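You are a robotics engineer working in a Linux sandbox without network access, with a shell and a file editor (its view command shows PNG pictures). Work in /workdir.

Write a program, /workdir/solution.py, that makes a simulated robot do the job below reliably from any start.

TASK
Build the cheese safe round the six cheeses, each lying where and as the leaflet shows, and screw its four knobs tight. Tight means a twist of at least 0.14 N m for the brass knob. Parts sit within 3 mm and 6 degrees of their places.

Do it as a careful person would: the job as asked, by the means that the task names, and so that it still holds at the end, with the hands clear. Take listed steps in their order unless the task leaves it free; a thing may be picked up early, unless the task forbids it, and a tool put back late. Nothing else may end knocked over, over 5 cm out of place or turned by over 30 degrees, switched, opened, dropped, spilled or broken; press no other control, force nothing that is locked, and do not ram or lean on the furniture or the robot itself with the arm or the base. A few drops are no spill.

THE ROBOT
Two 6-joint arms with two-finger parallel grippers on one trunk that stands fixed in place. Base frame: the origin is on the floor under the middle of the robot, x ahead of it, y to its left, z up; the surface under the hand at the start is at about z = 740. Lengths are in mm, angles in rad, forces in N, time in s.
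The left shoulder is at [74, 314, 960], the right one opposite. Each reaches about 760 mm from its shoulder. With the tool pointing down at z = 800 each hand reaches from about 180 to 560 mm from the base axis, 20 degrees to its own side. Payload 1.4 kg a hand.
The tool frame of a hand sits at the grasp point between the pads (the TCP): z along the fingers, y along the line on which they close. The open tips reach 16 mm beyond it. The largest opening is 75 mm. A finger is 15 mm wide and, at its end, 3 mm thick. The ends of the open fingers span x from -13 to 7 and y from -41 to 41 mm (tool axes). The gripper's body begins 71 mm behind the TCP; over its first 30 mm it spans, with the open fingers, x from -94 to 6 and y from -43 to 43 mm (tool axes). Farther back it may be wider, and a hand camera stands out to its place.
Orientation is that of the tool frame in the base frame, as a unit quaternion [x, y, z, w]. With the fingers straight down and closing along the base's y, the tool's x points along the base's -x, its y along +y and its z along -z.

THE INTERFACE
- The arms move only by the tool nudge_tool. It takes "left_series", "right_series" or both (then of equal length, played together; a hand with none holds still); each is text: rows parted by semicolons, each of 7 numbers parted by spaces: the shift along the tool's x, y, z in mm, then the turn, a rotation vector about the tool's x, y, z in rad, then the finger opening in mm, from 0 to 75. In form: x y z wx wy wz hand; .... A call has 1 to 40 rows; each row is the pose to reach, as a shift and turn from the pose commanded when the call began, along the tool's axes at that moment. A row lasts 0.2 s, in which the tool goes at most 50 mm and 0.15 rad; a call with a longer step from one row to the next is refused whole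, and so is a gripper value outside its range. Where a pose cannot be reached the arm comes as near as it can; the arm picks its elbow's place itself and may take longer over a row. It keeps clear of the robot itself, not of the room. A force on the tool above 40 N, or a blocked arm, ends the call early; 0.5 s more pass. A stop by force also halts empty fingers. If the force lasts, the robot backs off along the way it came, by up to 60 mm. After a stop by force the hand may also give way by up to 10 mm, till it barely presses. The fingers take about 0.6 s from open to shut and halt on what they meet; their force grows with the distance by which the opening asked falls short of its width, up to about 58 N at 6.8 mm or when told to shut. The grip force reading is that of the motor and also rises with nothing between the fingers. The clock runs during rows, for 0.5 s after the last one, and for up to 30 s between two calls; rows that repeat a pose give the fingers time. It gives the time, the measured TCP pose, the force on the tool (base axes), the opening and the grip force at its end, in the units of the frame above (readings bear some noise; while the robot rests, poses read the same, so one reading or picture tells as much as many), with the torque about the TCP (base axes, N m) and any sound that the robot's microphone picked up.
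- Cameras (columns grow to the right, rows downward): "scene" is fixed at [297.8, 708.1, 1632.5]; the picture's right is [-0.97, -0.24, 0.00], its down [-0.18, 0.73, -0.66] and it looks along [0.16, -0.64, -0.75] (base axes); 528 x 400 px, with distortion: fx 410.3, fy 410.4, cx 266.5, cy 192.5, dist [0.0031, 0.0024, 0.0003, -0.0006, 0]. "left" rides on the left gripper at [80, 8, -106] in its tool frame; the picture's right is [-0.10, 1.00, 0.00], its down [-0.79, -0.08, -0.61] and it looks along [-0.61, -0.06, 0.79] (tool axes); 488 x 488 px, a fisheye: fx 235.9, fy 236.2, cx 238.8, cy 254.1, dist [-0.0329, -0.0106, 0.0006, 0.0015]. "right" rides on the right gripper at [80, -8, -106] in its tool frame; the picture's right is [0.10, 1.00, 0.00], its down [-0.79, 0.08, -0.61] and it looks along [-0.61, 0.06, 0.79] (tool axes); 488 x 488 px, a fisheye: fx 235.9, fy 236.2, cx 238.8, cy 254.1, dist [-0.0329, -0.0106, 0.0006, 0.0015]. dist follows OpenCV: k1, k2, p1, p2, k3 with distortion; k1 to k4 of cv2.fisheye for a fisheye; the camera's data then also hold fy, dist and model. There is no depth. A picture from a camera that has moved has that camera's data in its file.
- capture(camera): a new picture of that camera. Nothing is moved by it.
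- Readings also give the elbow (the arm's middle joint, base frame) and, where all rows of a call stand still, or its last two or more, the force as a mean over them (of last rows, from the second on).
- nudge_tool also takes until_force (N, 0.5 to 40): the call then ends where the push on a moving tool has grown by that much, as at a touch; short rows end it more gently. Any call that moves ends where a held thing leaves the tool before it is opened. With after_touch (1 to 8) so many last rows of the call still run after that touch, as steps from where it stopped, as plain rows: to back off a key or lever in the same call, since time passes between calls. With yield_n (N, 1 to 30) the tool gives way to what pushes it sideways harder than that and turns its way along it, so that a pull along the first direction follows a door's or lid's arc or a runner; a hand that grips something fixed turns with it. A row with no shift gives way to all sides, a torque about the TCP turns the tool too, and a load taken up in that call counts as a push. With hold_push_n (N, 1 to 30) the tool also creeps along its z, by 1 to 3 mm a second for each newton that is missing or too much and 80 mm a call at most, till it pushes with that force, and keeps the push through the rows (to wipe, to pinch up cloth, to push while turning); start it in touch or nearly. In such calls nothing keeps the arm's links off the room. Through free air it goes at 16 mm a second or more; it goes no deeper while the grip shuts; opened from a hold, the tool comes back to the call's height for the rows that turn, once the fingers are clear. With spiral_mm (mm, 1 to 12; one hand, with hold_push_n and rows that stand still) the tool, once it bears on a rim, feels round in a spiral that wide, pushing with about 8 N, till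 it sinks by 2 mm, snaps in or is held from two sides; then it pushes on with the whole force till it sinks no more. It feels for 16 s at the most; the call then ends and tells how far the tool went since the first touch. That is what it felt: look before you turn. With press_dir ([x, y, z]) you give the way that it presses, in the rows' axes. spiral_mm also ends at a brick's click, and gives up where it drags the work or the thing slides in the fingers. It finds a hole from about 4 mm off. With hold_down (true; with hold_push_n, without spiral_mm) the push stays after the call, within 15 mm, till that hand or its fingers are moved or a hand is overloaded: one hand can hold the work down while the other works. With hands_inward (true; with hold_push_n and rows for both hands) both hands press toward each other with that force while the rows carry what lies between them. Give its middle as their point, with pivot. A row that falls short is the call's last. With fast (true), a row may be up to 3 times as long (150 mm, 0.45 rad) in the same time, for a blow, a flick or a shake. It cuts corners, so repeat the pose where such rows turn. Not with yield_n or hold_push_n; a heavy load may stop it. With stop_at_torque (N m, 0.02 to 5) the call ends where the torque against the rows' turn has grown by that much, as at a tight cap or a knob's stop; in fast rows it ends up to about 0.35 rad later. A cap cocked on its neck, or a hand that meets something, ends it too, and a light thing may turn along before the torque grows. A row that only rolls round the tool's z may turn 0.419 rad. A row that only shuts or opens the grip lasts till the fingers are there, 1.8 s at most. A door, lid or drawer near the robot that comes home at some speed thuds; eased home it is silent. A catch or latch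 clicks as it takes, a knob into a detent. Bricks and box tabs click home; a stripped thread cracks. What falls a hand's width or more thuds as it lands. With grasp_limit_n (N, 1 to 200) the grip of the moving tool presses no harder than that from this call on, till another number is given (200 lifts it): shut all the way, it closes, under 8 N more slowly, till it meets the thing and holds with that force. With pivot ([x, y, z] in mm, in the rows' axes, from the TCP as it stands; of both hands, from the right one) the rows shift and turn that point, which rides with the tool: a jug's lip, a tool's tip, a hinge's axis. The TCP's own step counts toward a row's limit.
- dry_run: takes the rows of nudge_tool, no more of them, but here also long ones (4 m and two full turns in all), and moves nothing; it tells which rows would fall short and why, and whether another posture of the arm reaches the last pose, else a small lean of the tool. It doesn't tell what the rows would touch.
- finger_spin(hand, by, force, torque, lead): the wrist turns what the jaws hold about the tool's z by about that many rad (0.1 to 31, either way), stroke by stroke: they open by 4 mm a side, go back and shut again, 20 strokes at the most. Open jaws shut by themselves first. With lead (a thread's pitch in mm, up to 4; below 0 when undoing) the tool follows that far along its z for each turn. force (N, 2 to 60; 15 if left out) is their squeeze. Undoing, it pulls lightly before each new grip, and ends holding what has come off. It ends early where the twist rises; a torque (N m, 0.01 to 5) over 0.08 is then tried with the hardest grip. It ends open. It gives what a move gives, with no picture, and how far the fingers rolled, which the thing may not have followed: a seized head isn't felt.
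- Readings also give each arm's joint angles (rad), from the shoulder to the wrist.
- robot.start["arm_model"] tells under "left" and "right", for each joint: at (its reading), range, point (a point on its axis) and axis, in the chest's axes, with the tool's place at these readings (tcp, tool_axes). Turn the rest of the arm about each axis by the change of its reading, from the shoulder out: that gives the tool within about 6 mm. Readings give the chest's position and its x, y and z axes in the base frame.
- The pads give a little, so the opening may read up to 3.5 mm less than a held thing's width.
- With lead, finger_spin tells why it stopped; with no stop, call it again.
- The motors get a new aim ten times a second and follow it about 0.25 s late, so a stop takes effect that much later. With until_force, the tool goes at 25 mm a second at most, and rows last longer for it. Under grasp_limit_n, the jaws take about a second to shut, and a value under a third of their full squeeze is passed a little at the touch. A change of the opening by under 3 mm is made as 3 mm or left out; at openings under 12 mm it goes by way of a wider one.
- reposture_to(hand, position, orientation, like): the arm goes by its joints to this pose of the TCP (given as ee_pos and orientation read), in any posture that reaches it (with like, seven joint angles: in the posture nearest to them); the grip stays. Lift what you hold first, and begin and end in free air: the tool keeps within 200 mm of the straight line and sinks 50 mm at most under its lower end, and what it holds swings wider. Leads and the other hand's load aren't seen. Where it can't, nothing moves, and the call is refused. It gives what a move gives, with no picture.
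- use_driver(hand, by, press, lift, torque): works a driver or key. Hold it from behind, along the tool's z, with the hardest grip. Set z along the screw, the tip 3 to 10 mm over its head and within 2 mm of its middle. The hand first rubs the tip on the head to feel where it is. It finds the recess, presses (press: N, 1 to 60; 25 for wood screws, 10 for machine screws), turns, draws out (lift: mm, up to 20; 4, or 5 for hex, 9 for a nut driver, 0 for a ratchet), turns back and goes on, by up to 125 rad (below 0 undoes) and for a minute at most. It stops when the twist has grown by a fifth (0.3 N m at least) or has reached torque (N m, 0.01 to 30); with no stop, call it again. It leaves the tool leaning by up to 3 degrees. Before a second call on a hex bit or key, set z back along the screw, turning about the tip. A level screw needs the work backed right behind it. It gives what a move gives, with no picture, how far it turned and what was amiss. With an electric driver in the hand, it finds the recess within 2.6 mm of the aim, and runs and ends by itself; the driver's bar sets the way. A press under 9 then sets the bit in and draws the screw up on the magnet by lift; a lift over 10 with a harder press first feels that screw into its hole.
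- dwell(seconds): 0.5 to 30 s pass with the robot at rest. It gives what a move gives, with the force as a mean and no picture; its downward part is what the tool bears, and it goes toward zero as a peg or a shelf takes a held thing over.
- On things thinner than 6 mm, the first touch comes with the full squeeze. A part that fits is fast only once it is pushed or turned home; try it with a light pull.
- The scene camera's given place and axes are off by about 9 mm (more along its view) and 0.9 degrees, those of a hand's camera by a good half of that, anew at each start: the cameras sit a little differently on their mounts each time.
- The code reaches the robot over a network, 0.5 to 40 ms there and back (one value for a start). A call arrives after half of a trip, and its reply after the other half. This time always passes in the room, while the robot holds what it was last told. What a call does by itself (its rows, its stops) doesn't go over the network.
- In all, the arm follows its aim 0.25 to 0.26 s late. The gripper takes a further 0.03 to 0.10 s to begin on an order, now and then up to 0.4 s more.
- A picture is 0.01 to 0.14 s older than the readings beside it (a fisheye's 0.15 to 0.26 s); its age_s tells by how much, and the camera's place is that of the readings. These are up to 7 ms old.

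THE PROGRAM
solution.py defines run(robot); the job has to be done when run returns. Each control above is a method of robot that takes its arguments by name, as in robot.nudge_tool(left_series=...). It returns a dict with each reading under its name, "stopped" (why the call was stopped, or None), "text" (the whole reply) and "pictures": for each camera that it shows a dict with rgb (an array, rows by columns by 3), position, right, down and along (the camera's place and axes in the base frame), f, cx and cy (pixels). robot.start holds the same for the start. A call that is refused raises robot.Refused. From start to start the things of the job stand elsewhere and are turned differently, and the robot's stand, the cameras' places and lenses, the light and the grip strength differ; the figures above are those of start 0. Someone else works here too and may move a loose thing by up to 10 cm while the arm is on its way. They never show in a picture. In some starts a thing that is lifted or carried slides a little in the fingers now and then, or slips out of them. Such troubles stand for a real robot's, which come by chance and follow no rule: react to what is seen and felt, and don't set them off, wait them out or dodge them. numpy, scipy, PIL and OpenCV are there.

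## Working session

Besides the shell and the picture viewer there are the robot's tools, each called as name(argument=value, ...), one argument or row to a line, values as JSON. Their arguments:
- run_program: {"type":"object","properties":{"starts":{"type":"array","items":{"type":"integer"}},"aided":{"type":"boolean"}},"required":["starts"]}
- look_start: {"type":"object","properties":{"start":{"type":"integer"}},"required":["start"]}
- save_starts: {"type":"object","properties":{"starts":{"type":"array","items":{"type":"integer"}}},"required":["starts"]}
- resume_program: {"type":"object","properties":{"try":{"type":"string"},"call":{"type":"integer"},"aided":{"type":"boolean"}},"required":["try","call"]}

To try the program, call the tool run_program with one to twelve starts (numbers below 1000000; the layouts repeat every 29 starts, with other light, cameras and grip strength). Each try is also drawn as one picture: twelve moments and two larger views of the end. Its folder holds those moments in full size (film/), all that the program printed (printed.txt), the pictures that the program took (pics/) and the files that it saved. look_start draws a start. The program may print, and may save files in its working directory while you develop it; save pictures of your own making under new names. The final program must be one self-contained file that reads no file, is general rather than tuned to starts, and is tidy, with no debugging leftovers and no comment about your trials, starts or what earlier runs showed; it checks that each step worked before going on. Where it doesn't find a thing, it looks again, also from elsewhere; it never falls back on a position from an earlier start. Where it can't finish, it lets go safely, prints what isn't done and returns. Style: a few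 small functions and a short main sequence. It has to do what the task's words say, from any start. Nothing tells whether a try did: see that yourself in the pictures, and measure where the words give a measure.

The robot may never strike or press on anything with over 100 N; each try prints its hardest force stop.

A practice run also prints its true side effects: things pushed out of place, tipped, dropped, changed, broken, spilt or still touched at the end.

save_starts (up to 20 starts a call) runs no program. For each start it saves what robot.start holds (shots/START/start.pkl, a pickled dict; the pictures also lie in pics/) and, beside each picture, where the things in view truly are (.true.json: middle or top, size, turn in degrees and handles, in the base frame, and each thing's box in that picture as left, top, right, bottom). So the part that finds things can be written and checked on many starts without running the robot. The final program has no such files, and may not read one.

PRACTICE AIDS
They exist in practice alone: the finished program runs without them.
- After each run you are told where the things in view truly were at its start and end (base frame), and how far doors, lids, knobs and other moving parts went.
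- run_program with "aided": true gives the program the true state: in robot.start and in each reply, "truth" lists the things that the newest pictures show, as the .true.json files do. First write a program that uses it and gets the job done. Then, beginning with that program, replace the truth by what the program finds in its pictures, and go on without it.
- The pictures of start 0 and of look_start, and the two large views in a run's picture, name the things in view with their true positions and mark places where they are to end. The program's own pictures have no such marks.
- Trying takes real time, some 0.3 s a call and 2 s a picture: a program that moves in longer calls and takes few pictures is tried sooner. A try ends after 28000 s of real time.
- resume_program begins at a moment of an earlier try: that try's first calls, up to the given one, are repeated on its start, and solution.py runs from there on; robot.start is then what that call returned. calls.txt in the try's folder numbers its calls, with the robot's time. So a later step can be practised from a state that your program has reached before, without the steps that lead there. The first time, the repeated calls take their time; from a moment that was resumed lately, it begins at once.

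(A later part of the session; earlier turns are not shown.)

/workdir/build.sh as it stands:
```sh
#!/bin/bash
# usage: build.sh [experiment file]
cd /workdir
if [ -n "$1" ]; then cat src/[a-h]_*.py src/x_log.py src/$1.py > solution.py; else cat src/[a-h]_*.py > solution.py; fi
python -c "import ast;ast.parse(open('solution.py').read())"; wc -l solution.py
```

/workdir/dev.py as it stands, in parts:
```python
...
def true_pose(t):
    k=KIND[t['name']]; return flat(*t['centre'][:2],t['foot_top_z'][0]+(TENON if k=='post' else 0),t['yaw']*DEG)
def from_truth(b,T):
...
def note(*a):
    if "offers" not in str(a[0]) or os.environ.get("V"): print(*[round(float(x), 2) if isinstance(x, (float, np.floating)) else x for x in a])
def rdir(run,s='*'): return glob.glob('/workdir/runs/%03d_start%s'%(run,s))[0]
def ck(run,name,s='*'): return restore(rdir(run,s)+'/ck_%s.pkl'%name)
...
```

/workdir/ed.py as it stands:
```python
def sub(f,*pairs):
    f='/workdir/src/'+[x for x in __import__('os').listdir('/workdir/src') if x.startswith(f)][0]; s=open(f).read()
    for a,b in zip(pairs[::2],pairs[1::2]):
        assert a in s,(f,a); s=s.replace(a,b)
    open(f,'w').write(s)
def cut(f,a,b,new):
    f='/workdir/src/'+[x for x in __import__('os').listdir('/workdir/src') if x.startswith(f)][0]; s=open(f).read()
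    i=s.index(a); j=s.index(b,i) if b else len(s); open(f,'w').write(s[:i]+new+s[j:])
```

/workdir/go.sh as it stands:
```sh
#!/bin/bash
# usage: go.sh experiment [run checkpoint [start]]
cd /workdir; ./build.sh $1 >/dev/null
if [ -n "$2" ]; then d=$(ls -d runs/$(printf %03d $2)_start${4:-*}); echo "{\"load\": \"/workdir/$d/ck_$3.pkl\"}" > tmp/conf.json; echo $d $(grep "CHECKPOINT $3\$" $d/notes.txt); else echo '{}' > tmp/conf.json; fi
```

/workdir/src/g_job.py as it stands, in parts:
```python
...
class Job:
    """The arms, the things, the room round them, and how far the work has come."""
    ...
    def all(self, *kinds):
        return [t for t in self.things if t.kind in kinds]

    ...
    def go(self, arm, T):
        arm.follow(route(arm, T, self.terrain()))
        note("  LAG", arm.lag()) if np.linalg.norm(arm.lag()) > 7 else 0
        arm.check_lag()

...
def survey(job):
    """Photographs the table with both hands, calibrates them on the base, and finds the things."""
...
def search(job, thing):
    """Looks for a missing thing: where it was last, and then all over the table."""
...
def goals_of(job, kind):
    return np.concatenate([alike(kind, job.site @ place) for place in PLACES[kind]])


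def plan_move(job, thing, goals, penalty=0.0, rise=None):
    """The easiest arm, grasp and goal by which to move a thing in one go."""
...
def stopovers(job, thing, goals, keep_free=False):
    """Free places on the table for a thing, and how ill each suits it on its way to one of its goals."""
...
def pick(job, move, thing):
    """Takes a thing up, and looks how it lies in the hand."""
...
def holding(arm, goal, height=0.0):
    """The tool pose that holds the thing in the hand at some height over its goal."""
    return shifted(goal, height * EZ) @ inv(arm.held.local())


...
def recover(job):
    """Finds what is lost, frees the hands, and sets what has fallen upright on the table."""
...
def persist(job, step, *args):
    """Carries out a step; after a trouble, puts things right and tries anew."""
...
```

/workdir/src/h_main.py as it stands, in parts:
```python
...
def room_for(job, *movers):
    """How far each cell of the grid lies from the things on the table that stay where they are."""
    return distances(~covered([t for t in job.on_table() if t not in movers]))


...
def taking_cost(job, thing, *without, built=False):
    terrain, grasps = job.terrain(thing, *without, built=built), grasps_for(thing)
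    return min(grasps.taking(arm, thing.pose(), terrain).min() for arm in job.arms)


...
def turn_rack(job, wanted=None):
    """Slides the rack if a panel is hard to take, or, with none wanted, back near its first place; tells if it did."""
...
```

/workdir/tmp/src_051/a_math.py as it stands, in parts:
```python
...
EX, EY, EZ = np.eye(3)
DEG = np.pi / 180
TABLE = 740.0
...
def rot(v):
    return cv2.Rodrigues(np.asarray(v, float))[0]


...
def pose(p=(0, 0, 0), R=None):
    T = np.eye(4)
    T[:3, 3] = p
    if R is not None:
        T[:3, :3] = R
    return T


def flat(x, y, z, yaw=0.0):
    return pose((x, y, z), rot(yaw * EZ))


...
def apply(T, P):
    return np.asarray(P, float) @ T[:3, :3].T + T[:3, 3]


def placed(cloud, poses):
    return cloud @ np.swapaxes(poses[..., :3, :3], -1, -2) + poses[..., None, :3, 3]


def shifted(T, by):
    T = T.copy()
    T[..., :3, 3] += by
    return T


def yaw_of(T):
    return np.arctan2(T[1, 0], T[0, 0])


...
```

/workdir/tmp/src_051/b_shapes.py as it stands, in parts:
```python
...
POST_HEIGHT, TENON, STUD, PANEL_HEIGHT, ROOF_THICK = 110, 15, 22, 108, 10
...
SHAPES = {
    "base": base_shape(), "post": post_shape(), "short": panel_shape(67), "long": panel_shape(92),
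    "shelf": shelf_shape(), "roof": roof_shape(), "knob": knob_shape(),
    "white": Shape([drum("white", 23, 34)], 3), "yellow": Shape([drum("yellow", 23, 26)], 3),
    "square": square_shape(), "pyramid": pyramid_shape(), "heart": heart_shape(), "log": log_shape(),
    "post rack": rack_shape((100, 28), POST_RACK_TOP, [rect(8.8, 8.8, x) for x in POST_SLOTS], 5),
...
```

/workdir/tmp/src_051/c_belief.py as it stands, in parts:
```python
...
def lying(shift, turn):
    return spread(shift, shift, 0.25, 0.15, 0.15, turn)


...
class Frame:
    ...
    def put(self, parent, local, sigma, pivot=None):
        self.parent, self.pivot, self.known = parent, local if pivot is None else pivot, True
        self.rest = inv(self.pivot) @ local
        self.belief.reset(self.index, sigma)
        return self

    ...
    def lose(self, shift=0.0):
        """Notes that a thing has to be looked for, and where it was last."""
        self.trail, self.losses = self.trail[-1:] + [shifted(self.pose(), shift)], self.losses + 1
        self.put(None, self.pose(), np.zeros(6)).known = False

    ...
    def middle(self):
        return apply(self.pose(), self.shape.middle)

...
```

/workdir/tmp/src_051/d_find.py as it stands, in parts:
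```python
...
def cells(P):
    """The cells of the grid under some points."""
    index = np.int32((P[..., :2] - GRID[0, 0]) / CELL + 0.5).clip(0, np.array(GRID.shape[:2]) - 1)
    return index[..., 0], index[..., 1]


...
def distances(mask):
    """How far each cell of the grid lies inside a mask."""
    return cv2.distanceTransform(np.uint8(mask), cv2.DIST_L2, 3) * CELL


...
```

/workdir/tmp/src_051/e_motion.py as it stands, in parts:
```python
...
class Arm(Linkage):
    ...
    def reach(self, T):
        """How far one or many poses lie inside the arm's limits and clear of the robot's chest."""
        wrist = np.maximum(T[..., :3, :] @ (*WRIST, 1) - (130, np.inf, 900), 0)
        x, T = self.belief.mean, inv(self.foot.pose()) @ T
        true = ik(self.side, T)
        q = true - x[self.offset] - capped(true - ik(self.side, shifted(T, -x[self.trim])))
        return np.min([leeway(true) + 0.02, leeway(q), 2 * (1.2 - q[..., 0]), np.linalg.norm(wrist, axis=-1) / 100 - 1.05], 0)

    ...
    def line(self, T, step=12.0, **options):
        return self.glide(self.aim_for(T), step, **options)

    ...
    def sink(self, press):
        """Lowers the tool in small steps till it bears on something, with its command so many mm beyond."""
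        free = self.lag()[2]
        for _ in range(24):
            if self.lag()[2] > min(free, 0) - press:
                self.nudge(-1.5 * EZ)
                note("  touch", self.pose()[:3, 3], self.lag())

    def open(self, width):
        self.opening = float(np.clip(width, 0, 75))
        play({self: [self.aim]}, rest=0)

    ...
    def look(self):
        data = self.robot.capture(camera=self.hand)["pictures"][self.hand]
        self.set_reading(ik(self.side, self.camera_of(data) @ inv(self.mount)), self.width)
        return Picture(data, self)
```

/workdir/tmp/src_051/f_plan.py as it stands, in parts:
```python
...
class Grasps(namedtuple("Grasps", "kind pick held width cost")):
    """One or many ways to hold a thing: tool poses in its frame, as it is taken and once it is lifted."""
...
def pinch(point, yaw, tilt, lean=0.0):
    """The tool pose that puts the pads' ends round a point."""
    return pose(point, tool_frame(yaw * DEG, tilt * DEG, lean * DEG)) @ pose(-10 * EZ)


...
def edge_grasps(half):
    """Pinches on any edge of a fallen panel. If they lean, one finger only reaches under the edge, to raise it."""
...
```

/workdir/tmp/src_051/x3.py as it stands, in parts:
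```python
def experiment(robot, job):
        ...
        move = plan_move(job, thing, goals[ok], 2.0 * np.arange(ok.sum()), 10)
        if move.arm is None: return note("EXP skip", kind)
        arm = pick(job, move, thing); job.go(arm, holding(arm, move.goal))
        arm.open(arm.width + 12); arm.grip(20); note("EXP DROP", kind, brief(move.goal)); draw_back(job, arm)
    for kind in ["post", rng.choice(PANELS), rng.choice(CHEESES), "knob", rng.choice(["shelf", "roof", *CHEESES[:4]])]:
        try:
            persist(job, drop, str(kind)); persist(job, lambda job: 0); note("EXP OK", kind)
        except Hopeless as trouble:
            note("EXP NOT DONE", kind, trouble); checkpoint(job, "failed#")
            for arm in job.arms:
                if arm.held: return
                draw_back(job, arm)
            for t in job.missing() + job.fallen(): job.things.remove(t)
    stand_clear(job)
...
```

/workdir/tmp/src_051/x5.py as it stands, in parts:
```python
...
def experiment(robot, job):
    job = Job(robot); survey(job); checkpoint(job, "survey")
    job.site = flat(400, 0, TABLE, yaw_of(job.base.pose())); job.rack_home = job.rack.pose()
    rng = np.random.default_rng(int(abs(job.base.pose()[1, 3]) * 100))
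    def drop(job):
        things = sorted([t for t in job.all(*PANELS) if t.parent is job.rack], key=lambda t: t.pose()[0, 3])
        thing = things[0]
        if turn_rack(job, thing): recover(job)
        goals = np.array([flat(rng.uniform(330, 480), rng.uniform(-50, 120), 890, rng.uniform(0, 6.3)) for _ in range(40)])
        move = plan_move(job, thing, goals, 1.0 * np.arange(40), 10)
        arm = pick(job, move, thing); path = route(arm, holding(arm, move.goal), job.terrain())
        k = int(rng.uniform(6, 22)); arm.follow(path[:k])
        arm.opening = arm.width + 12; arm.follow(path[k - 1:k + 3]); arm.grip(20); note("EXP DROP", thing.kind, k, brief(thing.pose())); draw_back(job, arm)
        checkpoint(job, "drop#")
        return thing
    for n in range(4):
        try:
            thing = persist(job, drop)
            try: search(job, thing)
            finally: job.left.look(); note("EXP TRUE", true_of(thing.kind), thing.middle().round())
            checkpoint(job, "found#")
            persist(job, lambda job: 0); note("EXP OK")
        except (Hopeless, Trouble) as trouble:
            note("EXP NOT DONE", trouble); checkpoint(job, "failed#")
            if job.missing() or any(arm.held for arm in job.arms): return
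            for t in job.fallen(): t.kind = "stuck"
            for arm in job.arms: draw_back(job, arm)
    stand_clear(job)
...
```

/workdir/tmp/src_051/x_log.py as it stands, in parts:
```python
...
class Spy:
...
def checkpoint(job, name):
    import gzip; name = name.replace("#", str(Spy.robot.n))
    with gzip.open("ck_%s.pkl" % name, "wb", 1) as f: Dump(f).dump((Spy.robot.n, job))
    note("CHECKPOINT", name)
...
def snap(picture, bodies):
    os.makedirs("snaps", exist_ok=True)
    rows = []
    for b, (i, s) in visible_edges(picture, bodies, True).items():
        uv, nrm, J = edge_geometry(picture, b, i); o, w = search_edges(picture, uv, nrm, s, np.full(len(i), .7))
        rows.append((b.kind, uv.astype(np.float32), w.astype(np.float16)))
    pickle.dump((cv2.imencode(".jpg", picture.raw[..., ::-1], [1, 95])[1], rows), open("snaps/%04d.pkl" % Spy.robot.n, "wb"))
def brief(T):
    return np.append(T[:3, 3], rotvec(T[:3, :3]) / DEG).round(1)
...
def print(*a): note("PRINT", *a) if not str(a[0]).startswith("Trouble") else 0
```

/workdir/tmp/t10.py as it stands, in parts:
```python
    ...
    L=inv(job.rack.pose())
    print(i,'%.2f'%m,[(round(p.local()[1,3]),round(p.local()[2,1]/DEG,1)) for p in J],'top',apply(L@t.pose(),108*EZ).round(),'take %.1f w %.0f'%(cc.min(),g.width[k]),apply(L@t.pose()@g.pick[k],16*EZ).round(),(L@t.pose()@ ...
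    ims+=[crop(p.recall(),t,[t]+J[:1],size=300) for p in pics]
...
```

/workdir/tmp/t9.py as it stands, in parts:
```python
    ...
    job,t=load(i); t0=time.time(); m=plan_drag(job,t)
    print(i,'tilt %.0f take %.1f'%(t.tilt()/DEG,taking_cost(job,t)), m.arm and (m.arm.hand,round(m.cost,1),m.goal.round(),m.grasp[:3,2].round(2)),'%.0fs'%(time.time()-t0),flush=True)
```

```bash
cd /workdir && cat src/e_motion.py
```

```text
# ---------------------------------------------------------------- moving the arms

class Trouble(Exception):
    """A step did not go as planned."""


class Hopeless(Exception):
    """The job can't be finished."""


def eased(n):
    t = np.arange(1, n + 1) / n
    return t - np.sin(2 * np.pi * t) / (4 * np.pi)


def play(moves, rest=1, **options):
    """Sends a row for each commanded pose of one or both arms; tells whether the torque asked for ended them."""
    moves = {arm: np.array([*aims] + [aims[-1]] * rest) for arm, aims in moves.items()}
    first = next(iter(moves))
    for k in range(0, len(moves[first]), 40):
        for arm, aims in moves.items():
            rows = np.round([(*D[:3, 3], *rotvec(D[:3, :3]), arm.opening) for D in inv(arm.aim) @ aims[k:k + 40]], 5)
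            options[arm.hand + "_series"] = "; ".join(" ".join("%.5f" % v for v in row) for row in rows)
        reply = first.robot.nudge_tool(**options)
        for arm in first.belief.arms:
            arm.read(reply)
        stopped = reply["stopped"] or ("out of reach" in reply["text"] and "a pose was out of reach")
        for arm, aims in moves.items():
            arm.aim, arm.overrun = aims[k:k + 40][-1], np.zeros(3)
            if stopped:
                arm.aim_anew()
                row = np.linalg.norm((aims - arm.aim)[:, :3, 3], axis=1).argmin()
                arm.overrun = (arm.aim - aims[max(row - 2, 0)])[:3, 3]  # how far it went after what made it stop
        if stopped and "torque" in stopped:
            return True
        if stopped:
            first.blocked += [] if "left the tool" in stopped else [moves[first][-1]]
            raise Trouble(stopped)
    return False


class Arm(Linkage):
    """One arm. Poses given to it are true poses in the room; `aim` is the command, in the terms of its readings."""

    def __init__(self, robot, belief, hand):
        self.robot, self.hand, self.side, self.opening = robot, hand, SIDE[hand], 75.0
        self.aim, self.reply, self.blocked = self.as_read(robot.start), robot.start, []
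        self.held, self.held_width, self.overrun = None, 0.0, np.zeros(3)
        mount = inv(self.aim) @ self.camera_of(robot.start["pictures"][hand])
        super().__init__(belief, self.side, ik(self.side, self.aim), mount)

    @staticmethod
    def camera_of(data):
        return pose(data["position"], np.column_stack([data["right"], data["down"], data["along"]]))

    def as_read(self, reply):
        return pose(reply[self.hand + "_ee_pos"], fk(self.side, np.delete(reply[self.hand + "_joint angles"], 2))[:3, :3])

    def read(self, reply):
        self.reply = reply
        self.set_reading(ik(self.side, self.as_read(reply)), reply[self.hand + "_width"])

    def aim_anew(self):
        """Makes the present pose the command, which a stop has left a little unsure."""
        self.aim = fk(self.side, self.q)
        try:
            self.read(self.robot.reposture_to(
                hand=self.hand, position=self.aim[:3, 3].tolist(), like=self.reply[self.hand + "_joint angles"],
                orientation=Rotation.from_matrix(self.aim[:3, :3]).as_quat().tolist()))
            note("  aim anew", self.hand, brief(inv(self.aim) @ fk(self.side, self.q)), self.reply["text"].split("\n")[-1])
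        except self.robot.Refused as refusal:
            print("The %s arm keeps its command: %s" % (self.hand, refusal))

    def reach(self, T):
        """How far one or many poses lie inside the arm's limits and clear of the robot's chest."""
        wrist = np.maximum(T[..., :3, :] @ (*WRIST, 1) - (130, np.inf, 900), 0)
        x, T = self.belief.mean, inv(self.foot.pose()) @ T
        true = ik(self.side, T)
        q = true - x[self.offset] - capped(true - ik(self.side, shifted(T, -x[self.trim])))
        return np.min([leeway(true) + 0.02, leeway(q), 2 * (1.2 - q[..., 0]), np.linalg.norm(wrist, axis=-1) / 100 - 1.05], 0)

    def joints_for(self, T):
        q = true = ik(self.side, inv(self.foot.pose()) @ T)
        for _ in range(6):
            q = true - self.error(np.maximum(q, (-9, -9, FORE_BEND + 0.05, -9, -9, -9)))[0]
        return q

    def aim_for(self, T, push=(0, 0, 0)):
        """The command that holds the tool at a pose while it pushes with some force."""
        q = self.joints_for(T)
        return fk(self.side, q + push @ motions(*self.links_at(q))[:3] / 1000 / STIFFNESS)

    def commanded(self):
        """The true pose that the command stands for."""
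        return self.links_at(ik(self.side, self.aim))[2]

    def lag(self):
        """How far the tool trails its command."""
        return (self.commanded() - self.pose())[:3, 3]

    def check_lag(self):
        if np.linalg.norm(self.lag()) > 12:
            self.blocked.append(self.commanded())
            raise Trouble("something is in the way of the %s hand" % self.hand)

    def has_dropped(self):
        return self.held is not None and self.width < 0.6 * self.held_width

    def follow(self, path, speed=1.0, **options):
        """Goes smoothly along a path of closely spaced joint angles."""
        poses = [fk(self.side, q) for q in path]
        steps = np.column_stack([[*map(gap, poses, poses[1:])], np.abs(np.diff(path, axis=0))]) / ((45,) + (0.14,) * 7)
        rows = np.cumsum([0, *steps.max(1)])
        times = eased(int(1.5 * rows[-1] / speed) + 2) * rows[-1]
        path = np.transpose([np.interp(times, rows, v) for v in path.T])
        return play({self: [fk(self.side, q) for q in path]}, fast=speed > 1, **options)

    def glide(self, aim, step=12.0, **options):
        """Changes the command along a straight line, by about `step` mm a row."""
        d, a = gap(self.aim, aim)
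        return play({self: [between(self.aim, aim, t) for t in eased(int(max(d / step, a / 0.08)) + 2)]}, **options)

    def line(self, T, step=12.0, **options):
        return self.glide(self.aim_for(T), step, **options)

    def nudge(self, shift, turn=(0, 0, 0), step=12.0, **options):
        """Changes the command by a shift and a turn in the room's axes."""
        T = self.commanded()
        return self.line(pose(T[:3, 3] + shift, rot(turn) @ T[:3, :3]), step, **options)

    def miss(self, T):
        """The shift and the turn that would bring the tool to a pose."""
        here = self.pose()
        return T[:3, 3] - here[:3, 3], rotvec(T[:3, :3] @ here[:3, :3].T)

    def settle(self, T, tolerance=0.8, tries=3):
        for _ in range(tries):
            shift, turn = self.miss(T)
            if np.hypot(np.linalg.norm(shift), 70 * np.linalg.norm(turn)) < tolerance:
                break
            self.check_lag()
            self.nudge(0.7 * shift, 0.7 * turn)

    def sink(self, press):
        """Lowers the tool in small steps till it bears on something, with its command so many mm beyond."""
        free = self.lag()[2]
        for _ in range(24):
            if self.lag()[2] > min(free, 0) - press:
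                self.nudge(-1.5 * EZ)
                note("  touch", self.pose()[:3, 3], self.lag())

    def open(self, width):
        self.opening = float(np.clip(width, 0, 75))
        play({self: [self.aim]}, rest=0)

    def grip(self, force):
        self.opening = 0.0
        play({self: [self.aim]}, rest=1, grasp_limit_n=force)

    def look(self):
        data = self.robot.capture(camera=self.hand)["pictures"][self.hand]
        self.set_reading(ik(self.side, self.camera_of(data) @ inv(self.mount)), self.width)
        return Picture(data, self)
```

```bash
cd /workdir && export OMP_NUM_THREADS=1 && grep -n "def finger_shape" -A22 src/b_shapes.py; grep -n "panel_shape(" src/b_shapes.py; grep -n "def tool_frame" -A5 src/a_math.py; ./build.sh x2; python - <<'E'
import sys; sys.path.insert(0,'/workdir')
from dev import *
job=ck(51,'survey',140); arm=job.left
# tool horizontal, closing vertical
for az in range(-120,121,20):
    row=''
    for r in range(150,800,40):
        best=[]
        for s in (1,-1):
            z=np.array([np.cos(az*DEG),np.sin(az*DEG),0]); y=s*EZ
            T=pose((60+r,300,841),np.column_stack([np.cross(y,z),y,z]))
            best.append(arm.reach(T))
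        row+=' %s%s'%tuple('#' if b>.2 else '+' if b>.05 else '.' for b in best)
    print('%4d'%az,row)
E
```

```text
169:def finger_shape(side):
170-    def level(z, near, thick):
171-        far, pad = -6.9 - 0.84 * (16 - z), 0.15 + 0.03 * (16 - z)
172-        outline = np.array([(far, pad), (near, pad), (near, thick), (far, thick)]) * (1, side)
173-        return z, outline[::side]
174-    tip, knuckle, root = level(16, 6, 2.8), level(-11.4, 6.25, 7.55), level(-40, 6.45, 19.2)
175-    return Shape([Solid("black", knuckle, tip), Solid("black", root, knuckle),
176-                  Solid("vague", level(-69, 7, 25), level(-52, 7, 25), level(-39, 6.45, 18.7))], 2.0)
177-
178-
179-def palm_shape():
180-    """The gripper's body, the wrist, and the camera on its bracket."""
181-    return Shape([prism("vague", rect(51, 45, -44), -90, -63), prism("vague", disc(32, -44, n=10), -280, -90),
182-                  prism("vague", rect(15, 17, 89), -140, -122), prism("vague", rect(8, 15, 80), -122, -104),
183-                  prism("vague", rect(47, 5, 35), -140, -120)]
184-                 + [Solid("vague", (-62.5, rect(51, y, -44))) for y in (10, 28)], 6)
185-
186-
187-SHAPES = {
188-    "base": base_shape(), "post": post_shape(), "short": panel_shape(67), "long": panel_shape(92),
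189-    "shelf": shelf_shape(), "roof": roof_shape(), "knob": knob_shape(),
190-    "white": Shape([drum("white", 23, 34)], 3), "yellow": Shape([drum("yellow", 23, 26)], 3),
191-    "square": square_shape(), "pyramid": pyramid_shape(), "heart": heart_shape(), "log": log_shape(),
118:def panel_shape(half, bar=13, stile=14):
188:    "base": base_shape(), "post": post_shape(), "short": panel_shape(67), "long": panel_shape(92),
151:def tool_frame(yaw, tilt=0.0, lean=0.0):
152-    """Fingers down with the camera behind them as seen along `yaw`, the tips swung ahead and to the left."""
153-    return rot(yaw * EZ) @ rot(-tilt * EY) @ rot(lean * EX) @ DOWN
154-
155-
2768 solution.py
-120  .. .. .. .. .. .. .. .. .. .. .. .. .. .. .. .. ..
-100  .. .. .. .. .. .. .. .. .. .. .. .. .. .. .. .. ..
 -80  .. .. .. .. .. .. .. .. .. .. .. .. .. .. .. .. ..
 -60  .. .. .. .. .. .. .. .. .+ ++ ++ ++ +. #. .. .. ..
 -40  .. .. .. .. .. .. .. .. .. .+ .# +# ## #. #. .. ..
 -20  .. .. .. .. .. .. .. .. .. .. .+ +# ## ## #+ +. ..
   0  .. .. .. .. .. .. .. .. .. .. .. ++ ## ## ## .. ..
  20  .. .. .. .. .. .. .. .. .. .. +. #+ ## ## +# .+ ..
  40  .. .. .. .. .. .. .. .. .. +. #. #+ ## .# .# .. ..
  60  .. .. .. .. .. .. .. +. +. ++ +# ## .# .# .. .. ..
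  80  .. .. .. .. .. .. .. .. .. .. .. .. .. .. .. .. ..
 100  .. .. .. .. .. .. .. .. .. .. .. .. .. .. .. .. ..
 120  .. .. .. .. .. .. .. .. .. .. .. .. .. .. .. .. ..
```

```bash
cd /workdir && export OMP_NUM_THREADS=1 && python - <<'E'
from ed import sub
sub('f', '''HALF_TURNS = [pose(54''', '''def frame_grasps(half):
    """Pinches across a bar or stile of a lying panel, with one fingertip on its gauze."""
    spots = [(x, PANEL_HEIGHT - 6.5, 0) for x in (0, -25, 25)] + [(half - 7, 74, 90)]
    for (x, z, yaw), half_turn, tilt, turn in itertools.product(spots, (0, 180), range(-30, 41, 10), HALF_TURNS):
        face = pose((x, 1.5 + 6.5 * abs(np.sin(tilt * DEG)), z), rot(-90 * DEG * EX))
        tool = face @ pinch((0, 0, 0), yaw + half_turn, tilt) @ pose(-6 * EZ)
        yield turn @ tool, tool, 13, 2 + (tilt / 20) ** 2 + (x != 0)


def across_frame(grasp):
    return np.abs(grasp.held[..., 1, 1]) < 0.5


HALF_TURNS = [pose(54''')
sub('f', '''EDGE_GRASPS = {kind: Grasps(kind, *map(np.array, zip(*edge_grasps(SHAPES[kind].high[0])))) for kind in PANELS}''',
'''EDGE_GRASPS = {kind: Grasps(kind, *map(np.array, zip(*edge_grasps(half), *frame_grasps(half))))
               for kind in PANELS for half in SHAPES[kind].high[:1]}''')
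sub('f', '''((grasps.width == 8) | scoops))''', '''((grasps.width == 8) | scoops | across_frame(grasps)))''')
sub('g', '''    if thing.kind in PANELS and grasp.width > 8:
''', '''    if thing.kind in PANELS and across_frame(grasp):
        arm.sink(1.5)
        snap(arm.look(), [thing])
    elif thing.kind in PANELS and grasp.width > 8:
''')
sub('g', '''arm.open(arm.width + (7 if parent else 14))''', '''arm.open(arm.width + (7 if parent else 14) + 20 * (abs(arm.pose()[2, 1]) > 0.9))''')
E
cat > src/x7.py <<'E'
def true_of(kind):
    T = Spy.robot.last.get("truth") or []
    T = T["things"] if isinstance(T, dict) else T
    return [(np.round(t["centre"]), t["foot_top_z"], t["yaw"]) for t in T if kind in t["name"]]
def experiment(robot, job):
    job = Job(robot); survey(job); checkpoint(job, "survey")
    job.site = job.base.pose(); job.rack_home = job.rack.pose()
    rng = np.random.default_rng(int(abs(job.base.pose()[1, 3]) * 100))
    def drop(job):
        thing = min(job.all(*PANELS), key=lambda t: t.pose()[0, 3] - 1000 * (t.parent is None))
        if thing.parent and turn_rack(job, thing): recover(job)
        room = np.minimum(room_for(job, thing), distances(job.table))
        flats = np.array([flat(rng.uniform(280, 600), rng.uniform(-100, 600), 744, rng.uniform(0, 6.3)) for _ in range(1500)])
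        box = np.array([(x, y, 0) for x in np.linspace(-1, 1, 7) * thing.shape.high[0] for y in np.linspace(-125, 10, 6)])
        spare = room[cells(placed(box, flats))].min(1)
        best = np.argsort(-spare)[:150]
        move = plan_move(job, thing, flats[best] @ pose(R=rot(14 * DEG * EX)), 100 / np.clip(spare[best], 1, 25), 30)
        arm = pick(job, move, thing); job.go(arm, holding(arm, move.goal, 30)); arm.line(holding(arm, move.goal))
        arm.open(30); arm.held = None; thing.put(None, move.goal, np.zeros(6)); thing.lose(); arm.line(shifted(arm.pose(), 50 * EZ))
        checkpoint(job, "drop#")
        return thing
    for n in range(1):
        try:
            thing = persist(job, drop)
            try: search(job, thing)
            finally: job.left.look(); note("EXP TRUE", true_of(thing.kind), thing.middle().round())
            checkpoint(job, "found#")
            job.site = flat(400, 0, TABLE, yaw_of(job.base.pose()))
            recover(job); note("EXP OK")
        except (Hopeless, Trouble) as trouble:
            note("EXP NOT DONE", trouble); checkpoint(job, "failed#")
            job.left.look()
            return
SPOTS = SPOTS[5:6]
E
./build.sh x7; cat > tmp/ff.py <<'E'
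import sys,time; sys.path.insert(0,'/workdir')
from dev import *
import dev,glob,re
dev.note=lambda *a:0
rng=np.random.default_rng(1)
for s in (140,119,132):
    name=sorted(re.search(r'ck_(\w+)\.pkl',f).group(1) for f in glob.glob(rdir(51,s)+'/ck_short*'))[0]
    job=ck(51,name,s); thing=job.all('short')[0]
    room=np.minimum(room_for(job,thing),distances(job.table))
    for k in range(6):
        while 1:
            T=flat(rng.uniform(300,700),rng.uniform(-150,450),744,rng.uniform(0,6.3))@pose(R=rot(np.pi/2*EX))@pose(-54*EZ)
            if room[cells(apply(T,thing.shape.cloud))].min()>3: break
        thing.put(None,T,lying(1,1)); t=time.time()
        take=taking_cost(job,thing)
        stops,cost=stopovers(job,thing,goals_of(job,'short')); m=plan_move(job,thing,stops,cost,30)
        print(s,thing.middle().round(),'take %.1f'%take,'move %.1f'%m.cost,*([m.arm.hand,m.grasp.held[:3,3].round(),'tilt %.0f'%(np.arccos(abs(m.grasp.held[1,2]))/DEG),brief(m.goal)[[0,1,5]]] if m.arm else []),'%.0fs'%(time.time()-t))
E
python tmp/ff.py
```

```text
2802 solution.py
140 [679.  37. 744.] take 9.0 move 14.2 left [ 35.  18. 102.] tilt 40 [ 363. -319.   60.] 3s
140 [631.  96. 744.] take 5.8 move 11.4 left [60. 19. 82.] tilt 30 [ 405.  563. -150.] 3s
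140 [615. -35. 744.] take 6.1 move 9.7 right [60. 19. 82.] tilt 30 [ 426. -151.  180.] 3s
140 [685. -60. 744.] take 9.0 move 14.3 right [-10.  18. 102.] tilt 40 [ 510. -529.  -30.] 2s
140 [658. 104. 744.] take 6.3 move 11.6 left [60. 19. 82.] tilt 30 [ 405.  563. -150.] 2s
140 [ 633. -112.  744.] take 6.5 move 9.9 right [60. 19. 82.] tilt 30 [ 405. -151.  180.] 3s
119 [639. -75. 744.] take 6.6 move 11.7 right [  8.  19. 102.] tilt 30 [ 636. -235.  180.] 3s
119 [ 662. -140.  744.] take 7.8 move 11.3 right [60. 18. 84.] tilt 40 [ 426. -235.  180.] 3s
119 [638. 413. 744.] take 5.1 move 10.8 left [ 33.  19. 102.] tilt 30 [ 573. -193.   30.] 3s
119 [ 630. -113.  744.] take 6.8 move 11.7 right [60. 19. 79.] tilt 20 [ 447. -256.  150.] 3s
119 [558. 418. 744.] take 2.8 move 9.7 left [60. 19. 79.] tilt 20 [405. 416. 180.] 3s
119 [ 602. -111.  744.] take 4.6 move 9.7 right [  8.  19. 102.] tilt 30 [ 552. -235.  180.] 3s
132 [687. 125. 744.] take inf move inf 2s
132 [355. 440. 744.] take 2.9 move 9.8 left [60. 19. 79.] tilt 20 [447. 479.  90.] 3s
132 [ 633. -119.  744.] take 7.1 move 11.0 right [60. 19. 82.] tilt 30 [ 426. -172.  180.] 3s
132 [695.  94. 744.] take inf move inf 2s
132 [657. 102. 744.] take 9.4 move inf 2s
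132 [ 697. -124.  744.] take inf move inf 2s
```

```bash
cd /workdir && ./go.sh x7; rm -rf runs/049_*/pics runs/050_*/pics
```

```text
(no output)
```

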